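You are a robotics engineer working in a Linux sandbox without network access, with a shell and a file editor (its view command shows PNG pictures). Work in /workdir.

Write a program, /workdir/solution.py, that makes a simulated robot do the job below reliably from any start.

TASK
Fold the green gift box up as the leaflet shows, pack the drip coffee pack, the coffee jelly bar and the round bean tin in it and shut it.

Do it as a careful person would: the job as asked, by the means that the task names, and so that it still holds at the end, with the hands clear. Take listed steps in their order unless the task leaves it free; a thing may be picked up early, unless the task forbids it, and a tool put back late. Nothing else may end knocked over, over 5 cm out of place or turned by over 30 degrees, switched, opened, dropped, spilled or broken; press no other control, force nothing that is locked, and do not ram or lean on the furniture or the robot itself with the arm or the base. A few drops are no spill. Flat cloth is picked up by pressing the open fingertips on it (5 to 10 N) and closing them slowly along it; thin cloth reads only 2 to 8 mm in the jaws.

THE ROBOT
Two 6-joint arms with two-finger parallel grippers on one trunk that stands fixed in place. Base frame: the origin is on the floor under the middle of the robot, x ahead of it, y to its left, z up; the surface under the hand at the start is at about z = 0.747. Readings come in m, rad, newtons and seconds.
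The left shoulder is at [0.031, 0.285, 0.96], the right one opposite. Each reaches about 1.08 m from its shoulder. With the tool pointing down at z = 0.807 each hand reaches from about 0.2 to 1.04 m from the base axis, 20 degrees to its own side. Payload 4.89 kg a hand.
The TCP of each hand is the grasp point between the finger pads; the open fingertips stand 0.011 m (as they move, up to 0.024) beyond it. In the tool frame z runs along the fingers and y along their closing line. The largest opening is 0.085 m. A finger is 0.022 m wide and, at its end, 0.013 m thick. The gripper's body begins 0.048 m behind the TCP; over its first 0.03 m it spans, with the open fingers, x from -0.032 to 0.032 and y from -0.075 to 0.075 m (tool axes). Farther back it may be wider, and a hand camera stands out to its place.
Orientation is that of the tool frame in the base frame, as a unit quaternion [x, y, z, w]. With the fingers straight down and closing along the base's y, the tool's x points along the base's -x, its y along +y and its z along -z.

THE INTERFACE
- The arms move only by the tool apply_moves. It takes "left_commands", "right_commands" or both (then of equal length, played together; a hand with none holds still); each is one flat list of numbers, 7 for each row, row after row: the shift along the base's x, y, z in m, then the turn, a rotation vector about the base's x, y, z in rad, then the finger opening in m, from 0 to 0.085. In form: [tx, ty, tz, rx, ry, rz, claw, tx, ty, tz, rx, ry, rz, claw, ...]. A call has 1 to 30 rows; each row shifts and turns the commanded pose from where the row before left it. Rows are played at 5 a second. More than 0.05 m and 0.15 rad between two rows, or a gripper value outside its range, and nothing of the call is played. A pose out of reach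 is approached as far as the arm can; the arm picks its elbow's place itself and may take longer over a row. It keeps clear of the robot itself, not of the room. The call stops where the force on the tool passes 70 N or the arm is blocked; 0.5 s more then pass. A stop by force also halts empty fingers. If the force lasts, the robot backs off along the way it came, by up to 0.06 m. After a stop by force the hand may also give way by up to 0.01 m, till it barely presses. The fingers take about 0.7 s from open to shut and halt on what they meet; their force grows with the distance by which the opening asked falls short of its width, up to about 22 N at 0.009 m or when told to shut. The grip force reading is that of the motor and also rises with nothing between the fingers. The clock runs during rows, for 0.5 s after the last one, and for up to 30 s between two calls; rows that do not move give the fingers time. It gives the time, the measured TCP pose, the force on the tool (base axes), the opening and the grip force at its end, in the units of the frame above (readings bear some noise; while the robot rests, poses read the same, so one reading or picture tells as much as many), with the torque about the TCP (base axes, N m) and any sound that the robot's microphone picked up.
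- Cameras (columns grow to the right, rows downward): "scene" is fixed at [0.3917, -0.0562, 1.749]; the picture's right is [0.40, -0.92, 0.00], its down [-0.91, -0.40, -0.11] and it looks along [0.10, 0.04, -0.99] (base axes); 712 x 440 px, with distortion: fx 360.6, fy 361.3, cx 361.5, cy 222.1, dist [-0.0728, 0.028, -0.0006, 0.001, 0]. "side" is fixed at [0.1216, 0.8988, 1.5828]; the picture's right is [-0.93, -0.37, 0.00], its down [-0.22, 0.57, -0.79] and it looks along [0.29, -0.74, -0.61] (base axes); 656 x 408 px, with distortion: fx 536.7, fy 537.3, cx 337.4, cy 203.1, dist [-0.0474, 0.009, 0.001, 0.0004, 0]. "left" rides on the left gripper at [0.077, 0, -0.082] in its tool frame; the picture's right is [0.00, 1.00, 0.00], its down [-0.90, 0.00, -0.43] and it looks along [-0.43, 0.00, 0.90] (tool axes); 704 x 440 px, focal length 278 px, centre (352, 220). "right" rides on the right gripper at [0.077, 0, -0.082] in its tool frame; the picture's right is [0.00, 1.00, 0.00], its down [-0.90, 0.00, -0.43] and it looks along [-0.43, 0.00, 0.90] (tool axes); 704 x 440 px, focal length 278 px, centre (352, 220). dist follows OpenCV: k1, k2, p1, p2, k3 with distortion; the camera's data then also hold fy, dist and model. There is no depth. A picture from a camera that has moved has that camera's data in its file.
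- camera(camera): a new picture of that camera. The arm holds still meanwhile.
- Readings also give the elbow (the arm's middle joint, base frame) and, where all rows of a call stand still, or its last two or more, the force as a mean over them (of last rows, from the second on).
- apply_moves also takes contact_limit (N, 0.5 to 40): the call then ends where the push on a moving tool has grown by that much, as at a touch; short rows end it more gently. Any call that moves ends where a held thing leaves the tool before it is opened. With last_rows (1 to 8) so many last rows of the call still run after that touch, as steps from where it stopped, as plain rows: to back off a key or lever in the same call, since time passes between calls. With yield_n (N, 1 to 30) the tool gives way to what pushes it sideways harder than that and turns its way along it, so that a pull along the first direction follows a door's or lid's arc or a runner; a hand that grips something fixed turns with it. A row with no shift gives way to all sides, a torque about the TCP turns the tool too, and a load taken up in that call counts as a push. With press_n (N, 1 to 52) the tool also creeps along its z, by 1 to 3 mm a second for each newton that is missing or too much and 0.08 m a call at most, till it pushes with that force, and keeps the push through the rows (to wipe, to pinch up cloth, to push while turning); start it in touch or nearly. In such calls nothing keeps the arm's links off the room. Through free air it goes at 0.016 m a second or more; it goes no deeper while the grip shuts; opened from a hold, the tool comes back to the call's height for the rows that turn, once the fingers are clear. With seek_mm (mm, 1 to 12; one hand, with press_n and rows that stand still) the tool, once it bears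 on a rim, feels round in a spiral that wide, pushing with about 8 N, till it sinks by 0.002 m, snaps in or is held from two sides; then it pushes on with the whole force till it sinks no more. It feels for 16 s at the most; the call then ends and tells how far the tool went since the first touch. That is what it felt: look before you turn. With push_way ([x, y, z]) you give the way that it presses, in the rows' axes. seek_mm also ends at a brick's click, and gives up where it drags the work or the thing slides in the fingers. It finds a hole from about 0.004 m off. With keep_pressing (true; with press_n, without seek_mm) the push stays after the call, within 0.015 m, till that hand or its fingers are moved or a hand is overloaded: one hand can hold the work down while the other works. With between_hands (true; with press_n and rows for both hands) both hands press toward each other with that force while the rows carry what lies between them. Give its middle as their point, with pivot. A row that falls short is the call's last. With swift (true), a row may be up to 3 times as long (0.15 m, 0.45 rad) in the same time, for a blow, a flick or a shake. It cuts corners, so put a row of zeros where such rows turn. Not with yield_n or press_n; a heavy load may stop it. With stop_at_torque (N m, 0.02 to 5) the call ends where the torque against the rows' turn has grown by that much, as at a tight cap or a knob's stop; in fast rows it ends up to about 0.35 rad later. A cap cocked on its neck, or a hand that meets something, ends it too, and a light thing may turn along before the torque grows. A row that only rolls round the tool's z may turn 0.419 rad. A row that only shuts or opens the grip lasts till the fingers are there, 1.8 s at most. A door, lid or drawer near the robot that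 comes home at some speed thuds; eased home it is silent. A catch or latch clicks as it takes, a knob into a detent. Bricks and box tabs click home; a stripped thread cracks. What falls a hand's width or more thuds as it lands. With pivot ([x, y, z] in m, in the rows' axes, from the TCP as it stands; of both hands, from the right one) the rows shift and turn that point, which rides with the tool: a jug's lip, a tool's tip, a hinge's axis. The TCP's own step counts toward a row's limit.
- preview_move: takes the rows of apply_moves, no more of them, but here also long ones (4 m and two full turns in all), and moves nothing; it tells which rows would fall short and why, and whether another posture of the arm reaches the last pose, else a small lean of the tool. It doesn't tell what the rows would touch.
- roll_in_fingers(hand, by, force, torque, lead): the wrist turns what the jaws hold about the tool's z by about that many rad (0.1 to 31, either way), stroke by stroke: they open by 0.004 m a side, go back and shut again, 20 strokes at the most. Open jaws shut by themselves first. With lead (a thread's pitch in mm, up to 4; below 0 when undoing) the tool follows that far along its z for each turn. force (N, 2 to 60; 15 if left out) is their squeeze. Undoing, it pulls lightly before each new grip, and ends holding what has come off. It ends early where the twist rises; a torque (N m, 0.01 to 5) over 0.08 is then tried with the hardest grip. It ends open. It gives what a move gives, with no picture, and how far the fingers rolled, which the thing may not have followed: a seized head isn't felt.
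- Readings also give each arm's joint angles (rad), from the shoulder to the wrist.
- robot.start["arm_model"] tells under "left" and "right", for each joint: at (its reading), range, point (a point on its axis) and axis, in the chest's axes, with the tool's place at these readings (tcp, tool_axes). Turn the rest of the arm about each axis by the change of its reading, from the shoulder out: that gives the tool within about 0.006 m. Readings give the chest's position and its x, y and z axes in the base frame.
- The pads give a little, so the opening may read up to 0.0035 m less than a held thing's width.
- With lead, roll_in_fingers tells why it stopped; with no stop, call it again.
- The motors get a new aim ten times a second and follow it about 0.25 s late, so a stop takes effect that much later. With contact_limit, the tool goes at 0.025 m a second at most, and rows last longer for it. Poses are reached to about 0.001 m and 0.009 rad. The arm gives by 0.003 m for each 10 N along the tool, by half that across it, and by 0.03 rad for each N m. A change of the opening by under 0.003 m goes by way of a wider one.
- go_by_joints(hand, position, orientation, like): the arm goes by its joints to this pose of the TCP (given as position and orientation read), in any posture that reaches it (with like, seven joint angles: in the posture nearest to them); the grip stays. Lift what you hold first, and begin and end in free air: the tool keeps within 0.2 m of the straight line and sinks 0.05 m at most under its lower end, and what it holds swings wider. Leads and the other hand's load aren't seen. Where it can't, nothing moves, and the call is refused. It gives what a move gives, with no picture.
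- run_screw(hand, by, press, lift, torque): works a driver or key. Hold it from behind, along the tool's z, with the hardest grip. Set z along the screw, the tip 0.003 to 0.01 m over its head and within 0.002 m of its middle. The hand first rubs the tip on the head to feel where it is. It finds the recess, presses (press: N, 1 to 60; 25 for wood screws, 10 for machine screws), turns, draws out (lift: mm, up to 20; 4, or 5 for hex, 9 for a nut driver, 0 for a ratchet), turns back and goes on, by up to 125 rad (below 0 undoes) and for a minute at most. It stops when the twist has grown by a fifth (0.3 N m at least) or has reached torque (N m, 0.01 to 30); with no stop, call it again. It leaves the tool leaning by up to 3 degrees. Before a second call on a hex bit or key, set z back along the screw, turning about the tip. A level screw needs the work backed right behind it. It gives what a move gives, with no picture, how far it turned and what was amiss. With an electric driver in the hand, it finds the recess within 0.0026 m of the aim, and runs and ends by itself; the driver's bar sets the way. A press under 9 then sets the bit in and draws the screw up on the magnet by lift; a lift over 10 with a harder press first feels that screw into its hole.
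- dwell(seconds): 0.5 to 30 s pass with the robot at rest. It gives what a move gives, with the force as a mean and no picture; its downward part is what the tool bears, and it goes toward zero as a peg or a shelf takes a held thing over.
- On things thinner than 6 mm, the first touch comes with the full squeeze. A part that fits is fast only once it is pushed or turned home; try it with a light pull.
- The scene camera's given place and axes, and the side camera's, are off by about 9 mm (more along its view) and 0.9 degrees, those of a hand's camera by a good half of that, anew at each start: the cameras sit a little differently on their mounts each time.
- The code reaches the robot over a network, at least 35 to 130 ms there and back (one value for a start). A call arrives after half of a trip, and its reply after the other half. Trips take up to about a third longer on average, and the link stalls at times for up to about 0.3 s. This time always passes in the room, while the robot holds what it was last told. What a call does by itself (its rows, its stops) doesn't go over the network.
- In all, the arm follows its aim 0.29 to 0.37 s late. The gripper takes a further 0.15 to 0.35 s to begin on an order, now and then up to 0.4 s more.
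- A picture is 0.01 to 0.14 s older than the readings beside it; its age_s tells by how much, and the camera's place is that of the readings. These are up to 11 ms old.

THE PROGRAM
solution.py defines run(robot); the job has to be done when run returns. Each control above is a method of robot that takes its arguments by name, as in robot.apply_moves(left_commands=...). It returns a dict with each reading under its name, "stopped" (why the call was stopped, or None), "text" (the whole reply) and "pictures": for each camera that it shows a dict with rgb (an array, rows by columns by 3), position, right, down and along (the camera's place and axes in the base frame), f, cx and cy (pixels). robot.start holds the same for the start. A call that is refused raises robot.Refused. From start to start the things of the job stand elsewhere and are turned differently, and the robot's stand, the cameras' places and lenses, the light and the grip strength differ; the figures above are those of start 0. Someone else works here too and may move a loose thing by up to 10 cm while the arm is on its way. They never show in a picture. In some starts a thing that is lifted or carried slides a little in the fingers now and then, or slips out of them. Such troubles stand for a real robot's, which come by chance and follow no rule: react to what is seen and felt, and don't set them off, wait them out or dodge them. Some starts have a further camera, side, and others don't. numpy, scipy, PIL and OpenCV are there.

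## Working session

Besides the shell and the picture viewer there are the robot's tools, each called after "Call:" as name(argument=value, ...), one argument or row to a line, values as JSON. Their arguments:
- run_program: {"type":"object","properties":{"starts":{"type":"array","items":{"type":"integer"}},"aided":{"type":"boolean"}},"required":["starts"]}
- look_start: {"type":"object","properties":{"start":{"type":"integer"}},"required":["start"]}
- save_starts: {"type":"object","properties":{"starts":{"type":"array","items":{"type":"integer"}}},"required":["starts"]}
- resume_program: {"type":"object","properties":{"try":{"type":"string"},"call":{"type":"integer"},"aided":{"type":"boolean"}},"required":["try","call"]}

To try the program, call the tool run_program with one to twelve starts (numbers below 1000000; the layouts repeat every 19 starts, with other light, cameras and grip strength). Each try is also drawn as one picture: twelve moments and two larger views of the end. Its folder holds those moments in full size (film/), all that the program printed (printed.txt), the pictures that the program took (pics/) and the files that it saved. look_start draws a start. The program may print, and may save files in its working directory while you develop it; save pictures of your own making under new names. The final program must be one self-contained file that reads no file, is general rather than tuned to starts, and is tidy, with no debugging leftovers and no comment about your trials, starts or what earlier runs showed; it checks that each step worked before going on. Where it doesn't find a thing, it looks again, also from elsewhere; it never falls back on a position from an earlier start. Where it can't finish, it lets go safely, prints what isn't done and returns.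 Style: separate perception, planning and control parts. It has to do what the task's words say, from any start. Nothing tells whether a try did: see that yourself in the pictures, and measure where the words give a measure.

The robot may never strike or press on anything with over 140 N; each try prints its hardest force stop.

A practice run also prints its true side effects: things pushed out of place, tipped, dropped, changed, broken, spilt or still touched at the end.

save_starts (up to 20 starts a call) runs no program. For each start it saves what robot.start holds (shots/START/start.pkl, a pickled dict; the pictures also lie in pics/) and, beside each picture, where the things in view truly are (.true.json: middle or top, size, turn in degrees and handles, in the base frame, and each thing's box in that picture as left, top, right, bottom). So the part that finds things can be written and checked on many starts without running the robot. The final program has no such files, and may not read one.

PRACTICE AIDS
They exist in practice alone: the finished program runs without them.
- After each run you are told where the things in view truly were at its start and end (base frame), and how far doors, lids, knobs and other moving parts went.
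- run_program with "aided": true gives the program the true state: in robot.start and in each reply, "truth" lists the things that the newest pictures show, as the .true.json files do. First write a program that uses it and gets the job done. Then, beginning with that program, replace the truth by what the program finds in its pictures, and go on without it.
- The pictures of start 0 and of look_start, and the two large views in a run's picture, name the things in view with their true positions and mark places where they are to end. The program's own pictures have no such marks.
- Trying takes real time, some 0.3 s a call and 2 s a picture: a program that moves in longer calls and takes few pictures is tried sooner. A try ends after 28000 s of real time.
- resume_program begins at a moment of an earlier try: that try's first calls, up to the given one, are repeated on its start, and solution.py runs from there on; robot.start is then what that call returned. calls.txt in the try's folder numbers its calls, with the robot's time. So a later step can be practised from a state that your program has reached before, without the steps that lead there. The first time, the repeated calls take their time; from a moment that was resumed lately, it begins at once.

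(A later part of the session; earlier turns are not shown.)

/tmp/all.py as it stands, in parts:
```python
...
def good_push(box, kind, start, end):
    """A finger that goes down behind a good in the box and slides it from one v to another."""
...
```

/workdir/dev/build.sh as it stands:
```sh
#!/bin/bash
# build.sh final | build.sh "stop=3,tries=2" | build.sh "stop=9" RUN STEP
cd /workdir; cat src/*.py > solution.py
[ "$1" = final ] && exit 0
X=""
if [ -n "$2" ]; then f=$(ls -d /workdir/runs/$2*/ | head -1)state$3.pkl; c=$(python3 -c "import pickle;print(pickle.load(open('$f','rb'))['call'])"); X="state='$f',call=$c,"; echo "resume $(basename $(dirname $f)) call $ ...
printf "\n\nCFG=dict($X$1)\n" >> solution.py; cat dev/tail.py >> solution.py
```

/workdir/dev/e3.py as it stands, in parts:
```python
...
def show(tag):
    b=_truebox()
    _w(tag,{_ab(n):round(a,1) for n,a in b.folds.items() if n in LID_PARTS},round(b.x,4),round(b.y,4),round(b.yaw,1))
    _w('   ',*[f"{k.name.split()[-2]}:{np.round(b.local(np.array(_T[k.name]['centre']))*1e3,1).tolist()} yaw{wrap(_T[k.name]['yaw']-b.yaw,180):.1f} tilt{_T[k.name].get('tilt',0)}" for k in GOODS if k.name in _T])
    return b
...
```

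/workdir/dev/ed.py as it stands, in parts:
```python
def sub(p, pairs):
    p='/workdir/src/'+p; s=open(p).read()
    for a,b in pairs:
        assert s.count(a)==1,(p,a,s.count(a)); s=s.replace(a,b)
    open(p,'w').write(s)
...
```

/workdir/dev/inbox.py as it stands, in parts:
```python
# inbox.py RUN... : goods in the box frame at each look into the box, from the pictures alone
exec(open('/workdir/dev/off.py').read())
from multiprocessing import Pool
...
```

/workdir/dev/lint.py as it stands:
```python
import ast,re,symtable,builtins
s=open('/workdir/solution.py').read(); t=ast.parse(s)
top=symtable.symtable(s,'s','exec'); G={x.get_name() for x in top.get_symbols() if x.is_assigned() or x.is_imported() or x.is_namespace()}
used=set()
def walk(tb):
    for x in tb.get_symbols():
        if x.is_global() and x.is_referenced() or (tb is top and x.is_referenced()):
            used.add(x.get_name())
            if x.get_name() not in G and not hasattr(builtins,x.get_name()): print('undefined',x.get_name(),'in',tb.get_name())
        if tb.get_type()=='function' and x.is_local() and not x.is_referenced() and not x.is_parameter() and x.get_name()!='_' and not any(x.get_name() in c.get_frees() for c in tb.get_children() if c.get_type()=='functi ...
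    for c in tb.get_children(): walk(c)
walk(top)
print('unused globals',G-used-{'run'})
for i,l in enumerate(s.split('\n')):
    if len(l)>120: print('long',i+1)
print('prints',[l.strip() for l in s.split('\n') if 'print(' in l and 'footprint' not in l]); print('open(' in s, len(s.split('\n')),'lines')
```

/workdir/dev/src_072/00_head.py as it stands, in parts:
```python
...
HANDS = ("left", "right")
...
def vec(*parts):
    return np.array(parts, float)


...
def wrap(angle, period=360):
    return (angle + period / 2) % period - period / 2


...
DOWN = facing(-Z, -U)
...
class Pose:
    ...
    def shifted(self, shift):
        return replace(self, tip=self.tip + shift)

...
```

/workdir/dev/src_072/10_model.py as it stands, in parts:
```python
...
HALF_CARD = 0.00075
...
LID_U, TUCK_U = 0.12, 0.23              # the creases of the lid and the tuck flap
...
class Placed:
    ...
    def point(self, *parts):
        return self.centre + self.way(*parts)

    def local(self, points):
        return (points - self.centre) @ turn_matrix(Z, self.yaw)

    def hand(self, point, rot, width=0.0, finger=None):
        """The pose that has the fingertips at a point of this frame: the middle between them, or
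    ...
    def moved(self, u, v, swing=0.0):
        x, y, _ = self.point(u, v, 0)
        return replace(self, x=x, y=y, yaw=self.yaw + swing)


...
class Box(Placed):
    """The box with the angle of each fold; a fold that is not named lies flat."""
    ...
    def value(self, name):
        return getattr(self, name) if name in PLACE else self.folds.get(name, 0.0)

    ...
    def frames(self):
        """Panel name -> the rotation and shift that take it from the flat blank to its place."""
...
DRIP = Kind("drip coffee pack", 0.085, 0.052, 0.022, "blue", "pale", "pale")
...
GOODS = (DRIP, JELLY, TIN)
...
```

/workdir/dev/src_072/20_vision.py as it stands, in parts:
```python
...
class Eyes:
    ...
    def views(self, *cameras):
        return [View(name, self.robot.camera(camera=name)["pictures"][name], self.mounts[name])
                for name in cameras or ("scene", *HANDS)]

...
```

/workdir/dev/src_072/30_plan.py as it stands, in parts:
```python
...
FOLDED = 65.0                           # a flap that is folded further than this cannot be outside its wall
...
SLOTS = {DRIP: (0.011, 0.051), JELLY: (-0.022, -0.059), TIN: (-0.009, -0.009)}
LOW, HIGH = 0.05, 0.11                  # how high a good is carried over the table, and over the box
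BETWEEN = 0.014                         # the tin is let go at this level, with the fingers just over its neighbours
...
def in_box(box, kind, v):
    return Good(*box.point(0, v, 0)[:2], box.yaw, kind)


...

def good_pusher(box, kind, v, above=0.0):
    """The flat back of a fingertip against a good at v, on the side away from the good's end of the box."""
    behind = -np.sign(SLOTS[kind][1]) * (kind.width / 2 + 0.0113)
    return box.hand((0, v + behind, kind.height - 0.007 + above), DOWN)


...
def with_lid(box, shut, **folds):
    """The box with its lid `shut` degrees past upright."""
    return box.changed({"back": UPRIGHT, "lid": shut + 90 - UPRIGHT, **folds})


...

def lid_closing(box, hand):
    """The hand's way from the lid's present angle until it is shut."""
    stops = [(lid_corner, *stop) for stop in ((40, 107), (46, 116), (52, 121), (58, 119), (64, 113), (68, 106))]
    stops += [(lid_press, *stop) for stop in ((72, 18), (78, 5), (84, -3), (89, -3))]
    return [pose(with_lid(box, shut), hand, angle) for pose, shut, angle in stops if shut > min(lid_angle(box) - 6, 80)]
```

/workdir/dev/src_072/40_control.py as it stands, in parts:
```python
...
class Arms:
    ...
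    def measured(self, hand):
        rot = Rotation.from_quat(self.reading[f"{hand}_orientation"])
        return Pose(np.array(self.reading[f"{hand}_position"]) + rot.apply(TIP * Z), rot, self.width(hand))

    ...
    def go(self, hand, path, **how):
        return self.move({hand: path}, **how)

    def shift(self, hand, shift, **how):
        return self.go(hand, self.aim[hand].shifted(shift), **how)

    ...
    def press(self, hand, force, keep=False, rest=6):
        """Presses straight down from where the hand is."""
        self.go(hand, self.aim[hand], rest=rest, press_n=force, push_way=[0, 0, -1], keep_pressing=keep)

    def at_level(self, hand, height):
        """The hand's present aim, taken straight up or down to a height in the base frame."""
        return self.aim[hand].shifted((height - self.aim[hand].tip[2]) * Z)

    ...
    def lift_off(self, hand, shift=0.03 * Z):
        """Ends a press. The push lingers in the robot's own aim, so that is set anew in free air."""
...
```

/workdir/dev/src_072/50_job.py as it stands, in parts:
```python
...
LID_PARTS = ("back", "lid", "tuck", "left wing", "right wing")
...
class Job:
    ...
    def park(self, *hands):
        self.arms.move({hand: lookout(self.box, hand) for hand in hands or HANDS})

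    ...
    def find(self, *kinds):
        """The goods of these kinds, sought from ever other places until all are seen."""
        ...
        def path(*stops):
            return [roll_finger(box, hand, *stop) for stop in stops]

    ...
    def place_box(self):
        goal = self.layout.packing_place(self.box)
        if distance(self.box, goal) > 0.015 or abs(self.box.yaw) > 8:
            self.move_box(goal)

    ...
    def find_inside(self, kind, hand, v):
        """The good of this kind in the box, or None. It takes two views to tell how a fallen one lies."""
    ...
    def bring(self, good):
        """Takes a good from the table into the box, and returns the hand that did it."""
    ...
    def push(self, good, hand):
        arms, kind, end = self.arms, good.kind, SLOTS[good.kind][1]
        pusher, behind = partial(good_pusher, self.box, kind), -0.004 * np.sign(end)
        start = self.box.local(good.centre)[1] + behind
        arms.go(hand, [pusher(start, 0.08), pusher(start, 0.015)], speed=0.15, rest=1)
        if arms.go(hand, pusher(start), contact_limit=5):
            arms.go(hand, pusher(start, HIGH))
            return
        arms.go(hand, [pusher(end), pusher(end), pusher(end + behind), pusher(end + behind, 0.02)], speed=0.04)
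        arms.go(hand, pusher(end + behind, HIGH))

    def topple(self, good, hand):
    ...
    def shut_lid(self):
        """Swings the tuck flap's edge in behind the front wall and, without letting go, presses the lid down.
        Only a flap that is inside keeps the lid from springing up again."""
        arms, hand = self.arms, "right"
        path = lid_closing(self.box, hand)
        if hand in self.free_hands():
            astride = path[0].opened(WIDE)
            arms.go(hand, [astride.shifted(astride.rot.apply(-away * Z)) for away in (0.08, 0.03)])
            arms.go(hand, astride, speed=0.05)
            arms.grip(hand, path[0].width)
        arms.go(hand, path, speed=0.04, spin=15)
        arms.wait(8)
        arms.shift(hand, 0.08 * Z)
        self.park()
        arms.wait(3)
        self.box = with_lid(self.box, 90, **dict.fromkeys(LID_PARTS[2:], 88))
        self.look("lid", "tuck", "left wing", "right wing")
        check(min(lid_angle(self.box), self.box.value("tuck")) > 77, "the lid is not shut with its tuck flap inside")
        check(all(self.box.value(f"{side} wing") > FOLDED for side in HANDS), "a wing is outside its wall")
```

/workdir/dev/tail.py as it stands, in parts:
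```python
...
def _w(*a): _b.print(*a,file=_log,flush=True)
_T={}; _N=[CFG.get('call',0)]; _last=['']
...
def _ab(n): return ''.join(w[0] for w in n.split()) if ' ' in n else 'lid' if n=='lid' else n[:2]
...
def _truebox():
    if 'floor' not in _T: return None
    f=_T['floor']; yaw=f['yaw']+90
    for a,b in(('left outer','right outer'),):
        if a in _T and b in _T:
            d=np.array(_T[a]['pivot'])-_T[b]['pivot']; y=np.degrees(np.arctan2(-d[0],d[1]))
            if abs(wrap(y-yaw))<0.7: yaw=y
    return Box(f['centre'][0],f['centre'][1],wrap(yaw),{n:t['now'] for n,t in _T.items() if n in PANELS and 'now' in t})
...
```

```bash
cd /workdir
grep -h "shut_lid" runs/058*/log.txt | grep "R\[" | awk 'NR%3==2' | cut -c1-120 | head -14; cat dev/ed.py
python3 - <<'EOF'
import sys; sys.path.insert(0,'/workdir/dev')
from ed import *
sub('30_plan.py',[
('''LOW, HIGH = 0.05, 0.11 ''','''SLOT_U = 0.003                          # they lie toward the back wall, since the tuck flap comes down the front one
LOW, HIGH = 0.05, 0.11 '''),
('''box.point(0, v, 0)[:2], box.yaw, kind)''','''box.point(SLOT_U, v, 0)[:2], box.yaw, kind)'''),
('''def good_pusher(box, kind, v, above=0.0):
    """The flat back of a fingertip against a good at v, on the side away from the good's end of the box."""
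    behind = -np.sign(SLOTS[kind][1]) * (kind.width / 2 + 0.0113)
    return box.hand((0, v + behind, kind.height - 0.007 + above), DOWN)
''','''def good_push(box, good):
    """The flat back of a fingertip against a good's side, where a push to its place begins and ends, and a short
    step back from the good. The push slants no more than the finger's friction can carry the good along."""
    kind, (u, v, _) = good.kind, box.local(good.centre)
    end, way = SLOTS[kind][1], np.sign(SLOTS[kind][1])
    length = max(way * (end - v), 0.002)
    slant = np.clip((SLOT_U - u) / length, -0.35, 0.35)
    u, behind = u - slant * kind.width / 2, way * (kind.width / 2 + 0.0113)
    first, last = (box.hand((*spot, kind.height - 0.007), DOWN)
                   for spot in ((u, v - behind), (u + slant * length, end - behind)))
    return first, last, box.way(0, -way * 0.004, 0)
''')])
sub('50_job.py',[('''        arms, kind, end = self.arms, good.kind, SLOTS[good.kind][1]
        pusher, behind = partial(good_pusher, self.box, kind), -0.004 * np.sign(end)
        start = self.box.local(good.centre)[1] + behind
        arms.go(hand, [pusher(start, 0.08), pusher(start, 0.015)], speed=0.15, rest=1)
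        if arms.go(hand, pusher(start), contact_limit=5):
            arms.go(hand, pusher(start, HIGH))
            return
        arms.go(hand, [pusher(end), pusher(end), pusher(end + behind), pusher(end + behind, 0.02)], speed=0.04)
        arms.go(hand, pusher(end + behind, HIGH))
''','''        arms, (first, last, back) = self.arms, good_push(self.box, good)
        arms.go(hand, [first.shifted(back + above * Z) for above in (0.08, 0.015)], speed=0.15, rest=1)
        if not arms.go(hand, first.shifted(back), contact_limit=5):
            arms.go(hand, [first, last, last, last.shifted(back), last.shifted(back + 0.02 * Z)], speed=0.04)
        arms.go(hand, arms.at_level(hand, first.tip[2] + HIGH))
''')])
EOF
cat > dev/e4.py <<'EOF'
def show(tag):
    job.eyes.views('left'); b=_truebox()
    _w('SHOW',tag,round(b.x,4),round(b.y,4),round(b.yaw,1),*[f"{k.name.split()[-2]}:{np.round(b.local(np.array(_T[k.name]['centre']))*1e3,1).tolist()} yaw{wrap(_T[k.name]['yaw']-b.yaw,180):.1f}" for k in GOODS[:2] if k.name in _T])
    return b
job.place_box()
import sys
G=in_box.__globals__; _ib=in_box
G['in_box']=lambda box,kind,v,_ib=_ib: _ib(box,kind,v).moved(-0.0105 if kind==DRIP else -0.009,0)
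for kind in GOODS[:2]:
    job.park(); hand=job.bring(job.find(kind)[0])
    g=job.find_inside(kind,hand,SLOTS[kind][0]); show('set')
    job.push(g,hand); g=job.find_inside(kind,hand,SLOTS[kind][1]); show('pushed'); job.park()
for kind in GOODS[:2]:
    for N,du in ((2,-0.008),(2,0.008),(4,-0.008)):
        g=job.find_inside(kind,'left',SLOTS[kind][1]); u,v,_=job.box.local(g.centre)
        v=np.clip(v,-0.05,0.05)
        top=job.box.hand((u,v,kind.height+0.0015),DOWN)
        arms.go('left',[top.shifted(0.08*Z),top.shifted(0.012*Z)]); arms.go('left',top.shifted(0.002*Z),speed=0.05); arms.press('left',N)
        arms.shift('left',job.box.way(du,0,0),speed=0.02,rest=3,press_n=N,push_way=[0,0,-1]); arms.lift_off('left',0.11*Z); show(f'drag {kind.name} {N} {du}')
EOF
dev/build.sh "exp='e4'" 058_start160 11
```

```text
  490 728s shut_lid:1605 R[0,1,2]w45.2 lid=89 tu=91
  442 724s shut_lid:1605 R[0,0,2]w44.7 lw=89 lid=78 rw=89
  446 739s park:1107<shut_lid:1608 L[1,0,1]w85.3 R[0,-1,0]w84.7 
  466 730s shut_lid:1607 R[0,0,0]w44.8 
  480 744s shut_lid:1605 R[1,0,1]w45.3 lid=91 tu=88
  474 742s shut_lid:1605 R[0,0,1]w45.1 lid=78 lw=89 rw=89 tu=99
  478 756s park:1107<shut_lid:1608 L[-1,0,0]w85.1 R[0,0,-1]w85.3 
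  425 696s shut_lid:1607 R[-1,-1,0]w44.9 
  484 724s shut_lid:1605 R[0,2,2]w45.0 lid=89 tu=91
  480 738s shut_lid:1605 R[1,0,2]w44.5 y=68 rw=89 lid=79 lw=89 tu=98 cof=(585,118,13,175,0) bea=(582,58,13,-175,0)
  484 752s park:1107<shut_lid:1608 L[0,0,0]w85.3 R[0,0,-1]w84.7 
  425 681s shut_lid:1607 R[0,0,1]w44.7 
  463 705s shut_lid:1605 R[0,0,1]w45.0 lid=90 tu=90
def sub(p, pairs):
    p='/workdir/src/'+p; s=open(p).read()
    for a,b in pairs:
        assert s.count(a)==1,(p,a,s.count(a)); s=s.replace(a,b)
    open(p,'w').write(s)
def between(p,a,b):
    s=open('/workdir/src/'+p).read(); i=s.index(a); return s[i:s.index(b,i)]
resume 058_start160 call 319
```

Call:
resume_program(
  try="058_start160",
  call=319,
  aided=true,
)

```text
start 160: the program ran to its end; ended at 653 s after 138 calls; force stops 0; side effects: none; picture: runs/075_start160/film.png
truly, at the start (base frame, m): green gift box middle [0.707, 0.159, 0.748], turned -61.0 degrees; drip coffee pack middle [0.71, 0.468, 0.758], turned -36.0 degrees; green gift box inside top [0.71, 0.161, 0.749], turned -61.0 degrees; coffee jelly bar middle [0.882, 0.33, 0.759], turned -61.0 degrees; round bean tin middle [0.702, -0.23, 0.758], turned -28.0 degrees; green gift box right front ear middle [0.687, 0.018, 0.748], turned to -0.0 degrees (shut 90.0, open 0.0); green gift box front wall middle [0.63, 0.116, 0.748], turned to 0.0 degrees (shut 90.0, open 0.0); green gift box right outer wall middle [0.767, 0.052, 0.748], turned to -0.0 degrees (shut 90.0, open 0.0); green gift box right wall top middle [0.784, 0.022, 0.748], turned to -0.0 degrees (shut 90.0, open 0.0); green gift box left inner wall middle [0.613, 0.326, 0.748], turned to -0.0 degrees (shut 90.0, open 0.0); green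 gift box right inner wall middle [0.8, -0.007, 0.748], turned to -0.0 degrees (shut 90.0, open 0.0); green gift box left wall top middle [0.63, 0.296, 0.748], turned to -0.0 degrees (shut 90.0, open 0.0); green gift box left back ear middle [0.726, 0.3, 0.748], turned to 0.0 degrees (shut 90.0, open 0.0); green gift box left outer wall middle [0.646, 0.267, 0.748], turned to 0.0 degrees (shut 90.0, open 0.0); green gift box left lid wing middle [0.808, 0.339, 0.748], turned to 0.0 degrees (shut 90.0, open 0.0); green gift box left front ear middle [0.576, 0.216, 0.748], turned to 0.0 degrees (shut 90.0, open 0.0)
truly, at the end (base frame, m): green gift box middle [0.594, 0.068, 0.748], turned -90.0 degrees; drip coffee pack middle [0.595, 0.119, 0.76], turned 0.0 degrees; green gift box inside top [0.598, 0.068, 0.749], turned -90.0 degrees; coffee jelly bar middle [0.596, 0.011, 0.759], turned 0.0 degrees; round bean tin middle [0.699, -0.275, 0.758], turned -27.0 degrees; green gift box lid middle [0.659, 0.068, 0.867], turned to -0.5 degrees (shut 90.0, open 0.0); green gift box right lid wing middle [0.659, -0.039, 0.868], turned to -0.9 degrees (shut 90.0, open 0.0); green gift box right wall top middle [0.594, -0.021, 0.812], turned to 89.0 degrees (shut 90.0, open 0.0); green gift box tuck flap middle [0.666, 0.068, 0.95], turned to 0.2 degrees (shut 90.0, open 0.0); green gift box right inner wall middle [0.594, -0.018, 0.781], turned to 90.4 degrees (shut 90.0, open 0.0); green gift box right outer wall middle [0.594, -0.023, 0.78], turned to 89.6 degrees (shut 90.0, open 0.0); green gift box right front ear middle [0.562, -0.021, 0.779], turned to 89.5 degrees (shut 90.0, open 0.0); green gift box back wall middle [0.652, 0.068, 0.78], turned to 85.9 degrees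 (shut 90.0, open 0.0); green gift box front wall middle [0.537, 0.068, 0.78], turned to 88.9 degrees (shut 90.0, open 0.0); green gift box left wall top middle [0.594, 0.157, 0.812], turned to 89.1 degrees (shut 90.0, open 0.0); green gift box left lid wing middle [0.659, 0.174, 0.868], turned to 0.3 degrees (shut 90.0, open 0.0)
truly, parts that move: green gift box right front ear turns from 90 (shut) to 0 (open) degrees: -0 at the start, -0 to 89.5 on the way, 89.5 at the end; green gift box front wall turns from 90 (shut) to 0 (open) degrees: 0 at the start, 0 to 89 on the way, 88.9 at the end; green gift box right outer wall turns from 90 (shut) to 0 (open) degrees: -0 at the start, -0 to 89.6 on the way, 89.6 at the end; green gift box right wall top turns from 90 (shut) to 0 (open) degrees: -0 at the start, -0 to 89 on the way, 89 at the end; green gift box left inner wall turns from 90 (shut) to 0 (open) degrees: -0 at the start, -0 to 90.3 on the way, 90.3 at the end; green gift box right inner wall turns from 90 (shut) to 0 (open) degrees: -0 at the start, -0 to 90.4 on the way, 90.4 at the end; green gift box left wall top turns from 90 (shut) to 0 (open) degrees: -0 at the start, -0 to 89.1 on the way, 89.1 at the end; green gift box left back ear turns from 90 (shut) to 0 (open) degrees: 0 at the start, 0 to 89.5 on the way, 89.5 at the end
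```

```bash
cd /workdir; grep -E "SHOW|GOOD|!!|Error|push" runs/075_start160/log.txt | cut -c1-190 | head -70
```

```text
GOOD 323 coffee (712,470,-35) q0.85 e(2.5,1.6,1)
GOOD 325 coffee (713,467,-37) q0.97 e(2.8,-0.9,-1)
GOOD 327 coffee (715,466,-36) q0.90 e(4.6,-1.8,0)
GOOD 344 coffee (600,80,0) q0.78 e(1.8,0.1,0)
SHOW set 0.605 0.068 0.3 coffee:[-6.9, 12.0, 13.0] yaw-0.3 jelly:[240.2, 406.7, 10.0] yaw-0.3
  346 530s push:1585 L[1,0,0]w0.1 
  347 532s push:1586 L[0,0,0]w0.1 
  348 535s push:1587 L[1,-1,1]w0.1 cof=(605,119,13,1,0)
  349 536s push:1588 L[0,0,0]w0.1 
GOOD 353 coffee (607,118,0) q0.36 e(1.7,-0.6,-1)
SHOW pushed 0.605 0.068 0.3 coffee:[0.3, 51.0, 13.0] yaw0.7 jelly:[240.2, 406.7, 10.0] yaw-0.3
GOOD 359 jelly (844,476,-2) q0.84 e(1.5,-0.2,-2)
GOOD 361 jelly (845,476,-0) q0.95 e(1.5,-0.1,-0)
GOOD 363 jelly (844,476,0) q0.95 e(1.2,0.1,0)
GOOD 380 jelly (602,44,1) q0.70 e(1.1,-0.4,1)
SHOW set 0.605 0.068 0.3 coffee:[0.3, 51.0, 13.0] yaw0.7 jelly:[-4.1, -24.0, 12.0] yaw-0.3
  382 573s push:1585 L[0,1,0]w0.0 
  383 575s push:1586 L[0,0,1]w0.0 
  384 578s push:1587 L[1,0,0]w0.0 jel=(607,11,12,0,0)
  385 579s push:1588 L[0,1,-1]w0.0 
GOOD 389 jelly (609,10,0) q0.35 e(2.0,-1.0,0)
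SHOW pushed 0.605 0.068 0.3 coffee:[0.3, 51.0, 13.0] yaw0.7 jelly:[1.7, -57.0, 12.0] yaw-0.3
GOOD 395 coffee (607,119,2) q0.44 e(2.1,0.0,2)
SHOW drag drip coffee pack 2 -0.008 0.604 0.07 0.6 coffee:[0.6, 51.0, 13.0] yaw0.4 jelly:[1.4, -57.0, 12.0] yaw-0.6
GOOD 406 coffee (605,121,1) q0.35 e(1.3,0.1,0)
SHOW drag drip coffee pack 2 0.008 0.607 0.07 0.0 coffee:[1.0, 52.0, 13.0] yaw0.0 jelly:[2.0, -57.0, 12.0] yaw-1.0
GOOD 417 coffee (611,122,0) q0.43 e(2.7,-0.4,0)
SHOW drag drip coffee pack 4 -0.008 0.602 0.071 1.5 coffee:[0.4, 51.0, 13.0] yaw0.5 jelly:[1.5, -57.1, 12.0] yaw-0.5
GOOD 428 jelly (608,13,1) q0.38 e(2.9,-0.6,0)
SHOW drag coffee jelly bar 2 -0.008 0.597 0.069 0.3 coffee:[0.3, 52.0, 13.0] yaw0.7 jelly:[1.7, -57.0, 12.0] yaw-0.3
GOOD 439 jelly (599,13,1) q0.36 e(0.0,0.6,1)
SHOW drag coffee jelly bar 2 0.008 0.6 0.068 1.6 coffee:[1.4, 52.0, 13.0] yaw-0.6 jelly:[1.4, -57.1, 12.0] yaw-0.6
GOOD 450 jelly (603,10,1) q0.36 e(-0.0,-0.5,0)
SHOW drag coffee jelly bar 4 -0.008 0.594 0.068 0.0 coffee:[1.0, 51.0, 13.0] yaw0.0 jelly:[2.0, -57.0, 12.0] yaw0.0
```

```bash
cd /workdir; python3 - <<'EOF'
import sys; sys.path.insert(0,'/workdir/dev')
from ed import *
sub('30_plan.py',[
('''SLOT_U = 0.003                          # they lie toward the back wall, since the tuck flap comes down the front one
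''','''END_U = 0.004                           # they end nearer the back wall, since the tuck flap comes down the front one
'''),
('''box.point(SLOT_U, v, 0)[:2], box.yaw, kind)''','''box.point(0, v, 0)[:2], box.yaw, kind)'''),
('''    length = max(way * (end - v), 0.002)
    slant = np.clip((SLOT_U - u) / length, -0.35, 0.35)
''','''    length = way * (end - v)
    slant = np.clip((END_U - u) / max(length, 0.03), -0.35, 0.35)
'''),
('''def lid_closing(box, hand):''','''def lid_edge(box):
    """The shut fingertips just behind the front edge of a level lid."""
    rot, shift = with_lid(box, 90).frames()["lid"]
    return box.hand(rot @ vec(TUCK_U - 0.015, 0, -HALF_CARD) + shift, DOWN)


def lid_closing(box, hand):''')])
sub('50_job.py',[('''        check(all(self.box.value(f"{side} wing") > FOLDED for side in HANDS), "a wing is outside its wall")
''','''        check(all(self.box.value(f"{side} wing") > FOLDED for side in HANDS), "a wing is outside its wall")
        self.press_lid_home(hand)

    def press_lid_home(self, hand):
        """The last few degrees do not show in the pictures, so they are felt."""
        arms, level = self.arms, lid_edge(self.box)
        arms.go(hand, [level.shifted(above * Z) for above in (0.1, 0.02)])
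        arms.go(hand, level, contact_limit=15)
        above = arms.measured(hand).tip[2] - level.tip[2]
        arms.shift(hand, 0.08 * Z)
        self.park(hand)
        check(above < 0.003, "something keeps the lid from coming level")
''')])
EOF
cat >> dev/tail.py <<'EOF'
_chk=check
def check(c,t):
    if 'lid from' in t: _w('ABOVE',round(_sys._getframe(1).f_locals['above']*1e3,1),{_ab(n):a for n,a in (_truebox().folds if _truebox() else {}).items() if n in LID_PARTS})
    _chk(c,t)
EOF
cat > dev/e5.py <<'EOF'
job.eyes.mounts={n:np.zeros(6) for n in ('scene','left','right')}
job.eyes.views(); job.box=_truebox()
try: job.press_lid_home('right')
except Mishap as m: _w('MISHAP',m)
job.eyes.views(); _w(_truebox())
EOF
dev/build.sh "exp='e5'"
```

```text
(no output)
```

Call:
resume_program(
  try="072_start265",
  call=490,
  aided=true,
)

```text
start 265: the program ran to its end; ended at 719 s after 3 calls; force stops 0; side effects: none; picture: runs/076_start265/film.png
truly, at the start (base frame, m): green gift box middle [0.549, 0.041, 0.748], turned -150.0 degrees; drip coffee pack middle [0.638, 0.278, 0.758], turned 162.0 degrees; green gift box inside top [0.551, 0.038, 0.749], turned -150.0 degrees; coffee jelly bar middle [0.491, 0.367, 0.757], turned 136.0 degrees; round bean tin middle [0.599, -0.309, 0.758], turned 116.0 degrees; green gift box right lid wing middle [0.546, -0.164, 0.748], turned to 0.0 degrees (shut 90.0, open 0.0); green gift box right back ear middle [0.495, -0.09, 0.748], turned to 0.0 degrees (shut 90.0, open 0.0); green gift box back wall middle [0.593, -0.034, 0.748], turned to -0.0 degrees (shut 90.0, open 0.0); green gift box lid middle [0.637, -0.109, 0.748], turned to -0.0 degrees (shut 90.0, open 0.0); green gift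 box right outer wall middle [0.443, -0.021, 0.748], turned to -0.0 degrees (shut 90.0, open 0.0); green gift box tuck flap middle [0.68, -0.181, 0.748], turned to -0.0 degrees (shut 90.0, open 0.0); green gift box right wall top middle [0.413, -0.038, 0.748], turned to -0.0 degrees (shut 90.0, open 0.0); green gift box right inner wall middle [0.384, -0.056, 0.748], turned to -0.0 degrees (shut 90.0, open 0.0); green gift box left lid wing middle [0.73, -0.056, 0.748], turned to 0.0 degrees (shut 90.0, open 0.0); green gift box left back ear middle [0.69, 0.024, 0.748], turned to 0.0 degrees (shut 90.0, open 0.0); green gift box left front ear middle [0.602, 0.173, 0.748], turned to -0.0 degrees (shut 90.0, open 0.0)
truly, at the end (base frame, m): drip coffee pack middle [0.609, 0.13, 0.76], turned 174.0 degrees; coffee jelly bar middle [0.591, 0.019, 0.759], turned 166.0 degrees; green gift box left wall top middle [0.613, 0.164, 0.812], turned to 88.1 degrees (shut 90.0, open 0.0); green gift box right wall top middle [0.596, -0.013, 0.812], turned to 87.6 degrees (shut 90.0, open 0.0); green gift box left lid wing middle [0.611, 0.159, 0.796], turned to 88.9 degrees (shut 90.0, open 0.0); green gift box right lid wing middle [0.596, -0.007, 0.796], turned to 88.9 degrees (shut 90.0, open 0.0); green gift box left outer wall middle [0.613, 0.167, 0.78], turned to 89.6 degrees (shut 90.0, open 0.0); green gift box right outer wall middle [0.596, -0.015, 0.78], turned to 89.6 degrees (shut 90.0, open 0.0); green gift box left front ear middle [0.581, 0.167, 0.778], turned to 89.5 degrees (shut 90.0, open 0.0); green gift box right inner wall middle [0.597, -0.01, 0.781], turned to 91.7 degrees (shut 90.0, open 0.0); green gift box lid middle [0.608, 0.076, 0.82], turned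 to 83.3 degrees (shut 90.0, open 0.0); green gift box tuck flap middle [0.552, 0.081, 0.799], turned to 95.1 degrees (shut 90.0, open 0.0); green gift box back wall middle [0.661, 0.071, 0.78], turned to 88.4 degrees (shut 90.0, open 0.0); green gift box front wall middle [0.549, 0.081, 0.78], turned to 90.0 degrees (shut 90.0, open 0.0); leaflet middle [0.859, -0.46, 0.88], turned -90.0 degrees; leaflet middle [0.994, -0.03, 0.88], turned -90.0 degrees
truly, parts that move: green gift box right lid wing turns from 90 (shut) to 0 (open) degrees: 0 at the start, 0 to 88.9 on the way, 88.9 at the end; green gift box right back ear turns from 90 (shut) to 0 (open) degrees: 0 at the start, 0 to 0 on the way, 0 at the end; green gift box back wall turns from 90 (shut) to 0 (open) degrees: -0 at the start, -0 to 88.4 on the way, 88.4 at the end; green gift box lid turns from 90 (shut) to 0 (open) degrees: -0 at the start, -0 to 83.3 on the way, 83.3 at the end; green gift box right outer wall turns from 90 (shut) to 0 (open) degrees: -0 at the start, -0 to 89.6 on the way, 89.6 at the end; green gift box tuck flap turns from 90 (shut) to 0 (open) degrees: -0 at the start, -0 to 95.1 on the way, 95.1 at the end; green gift box right wall top turns from 90 (shut) to 0 (open) degrees: -0 at the start, -0 to 87.6 on the way, 87.6 at the end; green gift box right inner wall turns from 90 (shut) to 0 (open) degrees: -0 at the start, -0 to 91.7 on the way, 91.7 at the end
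```

```bash
cd /workdir; cat runs/076_start265/log.txt | cut -c1-400 | head -70
```

```text
!! CRASH Traceback (most recent call last):
  File "solution.py", line 1821, in run
    try: exec(open('/workdir/dev/'+CFG['exp']+'.py').read(),{**globals(),'job':job,'arms':job.arms})
         ~~~~^^^^^^^^^^^^^^^^^^^^^^^^^^^^^^^^^^^^^^^^^^^^^^^^^^^^^^^^^^^^^^^^^^^^^^^^^^^^^^^^^^^^^^^
  File "<string>", line 3, in <module>
  File "solution.py", line 1707, in press_lid_home
    arms, level = self.arms, lid_edge(self.box)
                             ~~~~~~~~^^^^^^^^^^
  File "solution.py", line 978, in lid_edge
    rot, shift = with_lid(box, 90).frames()["lid"]
                 ~~~~~~~~^^^^^^^^^
  File "solution.py", line 924, in with_lid
    return box.changed({"back": UPRIGHT, "lid": shut + 90 - UPRIGHT, **folds})
           ^^^^^^^^^^^
AttributeError: 'NoneType' object has no attribute 'changed'
```

```bash
cd /workdir; cat > dev/e5.py <<'EOF'
job.eyes.mounts={n:np.zeros(6) for n in ('scene','left','right')}
job.box=Box(0.604,0.076,-5.0,{})
for i in range(2):
    try: job.press_lid_home('right')
    except Mishap as m: _w('MISHAP',m)
    job.eyes.views('scene'); _w({n:_T[n].get('now') for n in ('lid','back','tuck')})
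EOF
dev/build.sh "exp='e5'"
```

```text
(no output)
```

Call:
resume_program(
  try="072_start265",
  call=490,
  aided=true,
)

```text
start 265: the program ran to its end; ended at 732 s after 10 calls; force stops 0; side effects: none; picture: runs/077_start265/film.png
truly, at the start (base frame, m): green gift box middle [0.549, 0.041, 0.748], turned -150.0 degrees; drip coffee pack middle [0.638, 0.278, 0.758], turned 162.0 degrees; green gift box inside top [0.551, 0.038, 0.749], turned -150.0 degrees; coffee jelly bar middle [0.491, 0.367, 0.757], turned 136.0 degrees; round bean tin middle [0.599, -0.309, 0.758], turned 116.0 degrees; green gift box right lid wing middle [0.546, -0.164, 0.748], turned to 0.0 degrees (shut 90.0, open 0.0); green gift box right back ear middle [0.495, -0.09, 0.748], turned to 0.0 degrees (shut 90.0, open 0.0); green gift box back wall middle [0.593, -0.034, 0.748], turned to -0.0 degrees (shut 90.0, open 0.0); green gift box lid middle [0.637, -0.109, 0.748], turned to -0.0 degrees (shut 90.0, open 0.0); green gift box right outer wall middle [0.443, -0.021, 0.748], turned to -0.0 degrees (shut 90.0, open 0.0); green gift box tuck flap middle [0.68, -0.181, 0.748], turned to -0.0 degrees (shut 90.0, open 0.0); green gift box right wall top middle [0.413, -0.038, 0.748], turned to -0.0 degrees (shut 90.0, open 0.0); green gift box right inner wall middle [0.384, -0.056, 0.748], turned to -0.0 degrees (shut 90.0, open 0.0); green gift box left lid wing middle [0.73, -0.056, 0.748], turned to 0.0 degrees (shut 90.0, open 0.0); green gift box left back ear middle [0.69, 0.024, 0.748], turned to 0.0 degrees (shut 90.0, open 0.0); green gift box left front ear middle [0.602, 0.173, 0.748], turned to -0.0 degrees (shut 90.0, open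 0.0)
truly, at the end (base frame, m): drip coffee pack middle [0.609, 0.13, 0.76], turned 174.0 degrees; coffee jelly bar middle [0.591, 0.019, 0.759], turned 166.0 degrees; green gift box left wall top middle [0.613, 0.164, 0.812], turned to 88.1 degrees (shut 90.0, open 0.0); green gift box right wall top middle [0.596, -0.013, 0.812], turned to 87.6 degrees (shut 90.0, open 0.0); green gift box left lid wing middle [0.612, 0.159, 0.796], turned to 88.9 degrees (shut 90.0, open 0.0); green gift box right lid wing middle [0.597, -0.007, 0.796], turned to 88.9 degrees (shut 90.0, open 0.0); green gift box left outer wall middle [0.613, 0.167, 0.78], turned to 89.6 degrees (shut 90.0, open 0.0); green gift box right outer wall middle [0.596, -0.015, 0.78], turned to 89.6 degrees (shut 90.0, open 0.0); green gift box left inner wall middle [0.612, 0.161, 0.781], turned to 91.2 degrees (shut 90.0, open 0.0); green gift box left front ear middle [0.581, 0.167, 0.778], turned to 89.5 degrees (shut 90.0, open 0.0); green gift box right inner wall middle [0.597, -0.01, 0.781], turned to 91.7 degrees (shut 90.0, open 0.0); green gift box lid middle [0.609, 0.075, 0.82], turned to 84.3 degrees (shut 90.0, open 0.0); green gift box tuck flap middle [0.553, 0.081, 0.799], turned to 94.0 degrees (shut 90.0, open 0.0); green gift box front wall middle [0.549, 0.081, 0.78], turned to 90.0 degrees (shut 90.0, open 0.0); green gift box back wall middle [0.662, 0.071, 0.78], turned to 87.4 degrees (shut 90.0, open 0.0); leaflet middle [0.859, -0.46, 0.88], turned -90.0 degrees
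truly, parts that move: green gift box right lid wing turns from 90 (shut) to 0 (open) degrees: 0 at the start, 0 to 88.9 on the way, 88.9 at the end; green gift box right back ear turns from 90 (shut) to 0 (open) degrees: 0 at the start, 0 to 0 on the way, 0 at the end; green gift box back wall turns from 90 (shut) to 0 (open) degrees: -0 at the start, -0 to 88.4 on the way, 87.4 at the end; green gift box lid turns from 90 (shut) to 0 (open) degrees: -0 at the start, -0 to 84.4 on the way, 84.3 at the end; green gift box right outer wall turns from 90 (shut) to 0 (open) degrees: -0 at the start, -0 to 89.6 on the way, 89.6 at the end; green gift box tuck flap turns from 90 (shut) to 0 (open) degrees: -0 at the start, -0 to 95.1 on the way, 94 at the end; green gift box right wall top turns from 90 (shut) to 0 (open) degrees: -0 at the start, -0 to 87.6 on the way, 87.6 at the end; green gift box right inner wall turns from 90 (shut) to 0 (open) degrees: -0 at the start, -0 to 91.7 on the way, 91.7 at the end
```

```bash
cd /workdir; cat runs/077_start265/log.txt | cut -c1-300 | head -70
```

```text
  1 721s press_lid_home:1708 R[-1,0,0]w0.1
  2 722s press_lid_home:1709 R[1,0,2]w0.1
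  3 724s press_lid_home:1711 R[0,0,0]w0.1
  4 725s park:1165<press_lid_home:1712 R[0,0,0]w85.2
ABOVE 15.4 {}
MISHAP something keeps the lid from coming level
{'lid': 83.2, 'back': 88.4, 'tuck': 95.1}
  6 728s press_lid_home:1708 R[-1,-2,6]w0.0
  7 729s press_lid_home:1709 R[2,-1,2]w0.0
  8 730s press_lid_home:1711 R[0,0,0]w0.0
  9 732s park:1165<press_lid_home:1712 R[0,-1,0]w84.9
ABOVE 16.0 {}
MISHAP something keeps the lid from coming level
{'lid': 84.3, 'back': 87.4, 'tuck': 94.0}
```

```bash
cd /workdir; python3 - <<'EOF'
import sys; sys.path.insert(0,'/workdir/dev')
from ed import *
sub('50_job.py',[('for above in (0.1, 0.02)])\n        arms.go(hand, level','for above in (0.1, 0.03)])\n        arms.go(hand, level')])
EOF
dev/build.sh final; python3 dev/lint.py | grep -v "unused local"; python3 -c "import solution"; cp solution.py dev/final_078.py; rm -rf dev/src_078; cp -r src dev/src_078; diff dev/final_072.py solution.py
```

```text
unused globals set()
prints ['print(f"Trouble: {mishap}.")', 'print(f"Could not {what}: {mishap}.")', 'print("Not done: " + "; ".join(what for what, _, _ in steps[done:]) + ".")', 'print("The box is folded, packed and shut.")']
False 1729 lines
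836a837
> END_U = 0.004                           # they end nearer the back wall, since the tuck flap comes down the front one
892,895c893,903
< def good_pusher(box, kind, v, above=0.0):
<     """The flat back of a fingertip against a good at v, on the side away from the good's end of the box."""
<     behind = -np.sign(SLOTS[kind][1]) * (kind.width / 2 + 0.0113)
<     return box.hand((0, v + behind, kind.height - 0.007 + above), DOWN)
---
> def good_push(box, good):
>     """The flat back of a fingertip against a good's side, where a push to its place begins and ends, and a short
>     step back from the good. The push slants no more than the finger's friction can carry the good along."""
>     kind, (u, v, _) = good.kind, box.local(good.centre)
>     end, way = SLOTS[kind][1], np.sign(SLOTS[kind][1])
>     length = way * (end - v)
>     slant = np.clip((END_U - u) / max(length, 0.03), -0.35, 0.35)
>     u, behind = u - slant * kind.width / 2, way * (kind.width / 2 + 0.0113)
>     first, last = (box.hand((*spot, kind.height - 0.007), DOWN)
>                    for spot in ((u, v - behind), (u + slant * length, end - behind)))
>     return first, last, box.way(0, -way * 0.004, 0)
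967a976,981
> def lid_edge(box):
>     """The shut fingertips just behind the front edge of a level lid."""
>     rot, shift = with_lid(box, 90).frames()["lid"]
>     return box.hand(rot @ vec(TUCK_U - 0.015, 0, -HALF_CARD) + shift, DOWN)
> 
> 
1576,1584c1590,1594
<         arms, kind, end = self.arms, good.kind, SLOTS[good.kind][1]
<         pusher, behind = partial(good_pusher, self.box, kind), -0.004 * np.sign(end)
<         start = self.box.local(good.centre)[1] + behind
<         arms.go(hand, [pusher(start, 0.08), pusher(start, 0.015)], speed=0.15, rest=1)
<         if arms.go(hand, pusher(start), contact_limit=5):
<             arms.go(hand, pusher(start, HIGH))
<             return
<         arms.go(hand, [pusher(end), pusher(end), pusher(end + behind), pusher(end + behind, 0.02)], speed=0.04)
<         arms.go(hand, pusher(end + behind, HIGH))
---
>         arms, (first, last, back) = self.arms, good_push(self.box, good)
>         arms.go(hand, [first.shifted(back + above * Z) for above in (0.08, 0.015)], speed=0.15, rest=1)
>         if not arms.go(hand, first.shifted(back), contact_limit=5):
>             arms.go(hand, [first, last, last, last.shifted(back), last.shifted(back + 0.02 * Z)], speed=0.04)
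>         arms.go(hand, arms.at_level(hand, first.tip[2] + HIGH))
1692a1703,1713
>         self.press_lid_home(hand)
> 
>     def press_lid_home(self, hand):
>         """The last few degrees do not show in the pictures, so they are felt."""
>         arms, level = self.arms, lid_edge(self.box)
>         arms.go(hand, [level.shifted(above * Z) for above in (0.1, 0.03)])
>         arms.go(hand, level, contact_limit=15)
>         above = arms.measured(hand).tip[2] - level.tip[2]
>         arms.shift(hand, 0.08 * Z)
>         self.park(hand)
>         check(above < 0.003, "something keeps the lid from coming level")
```

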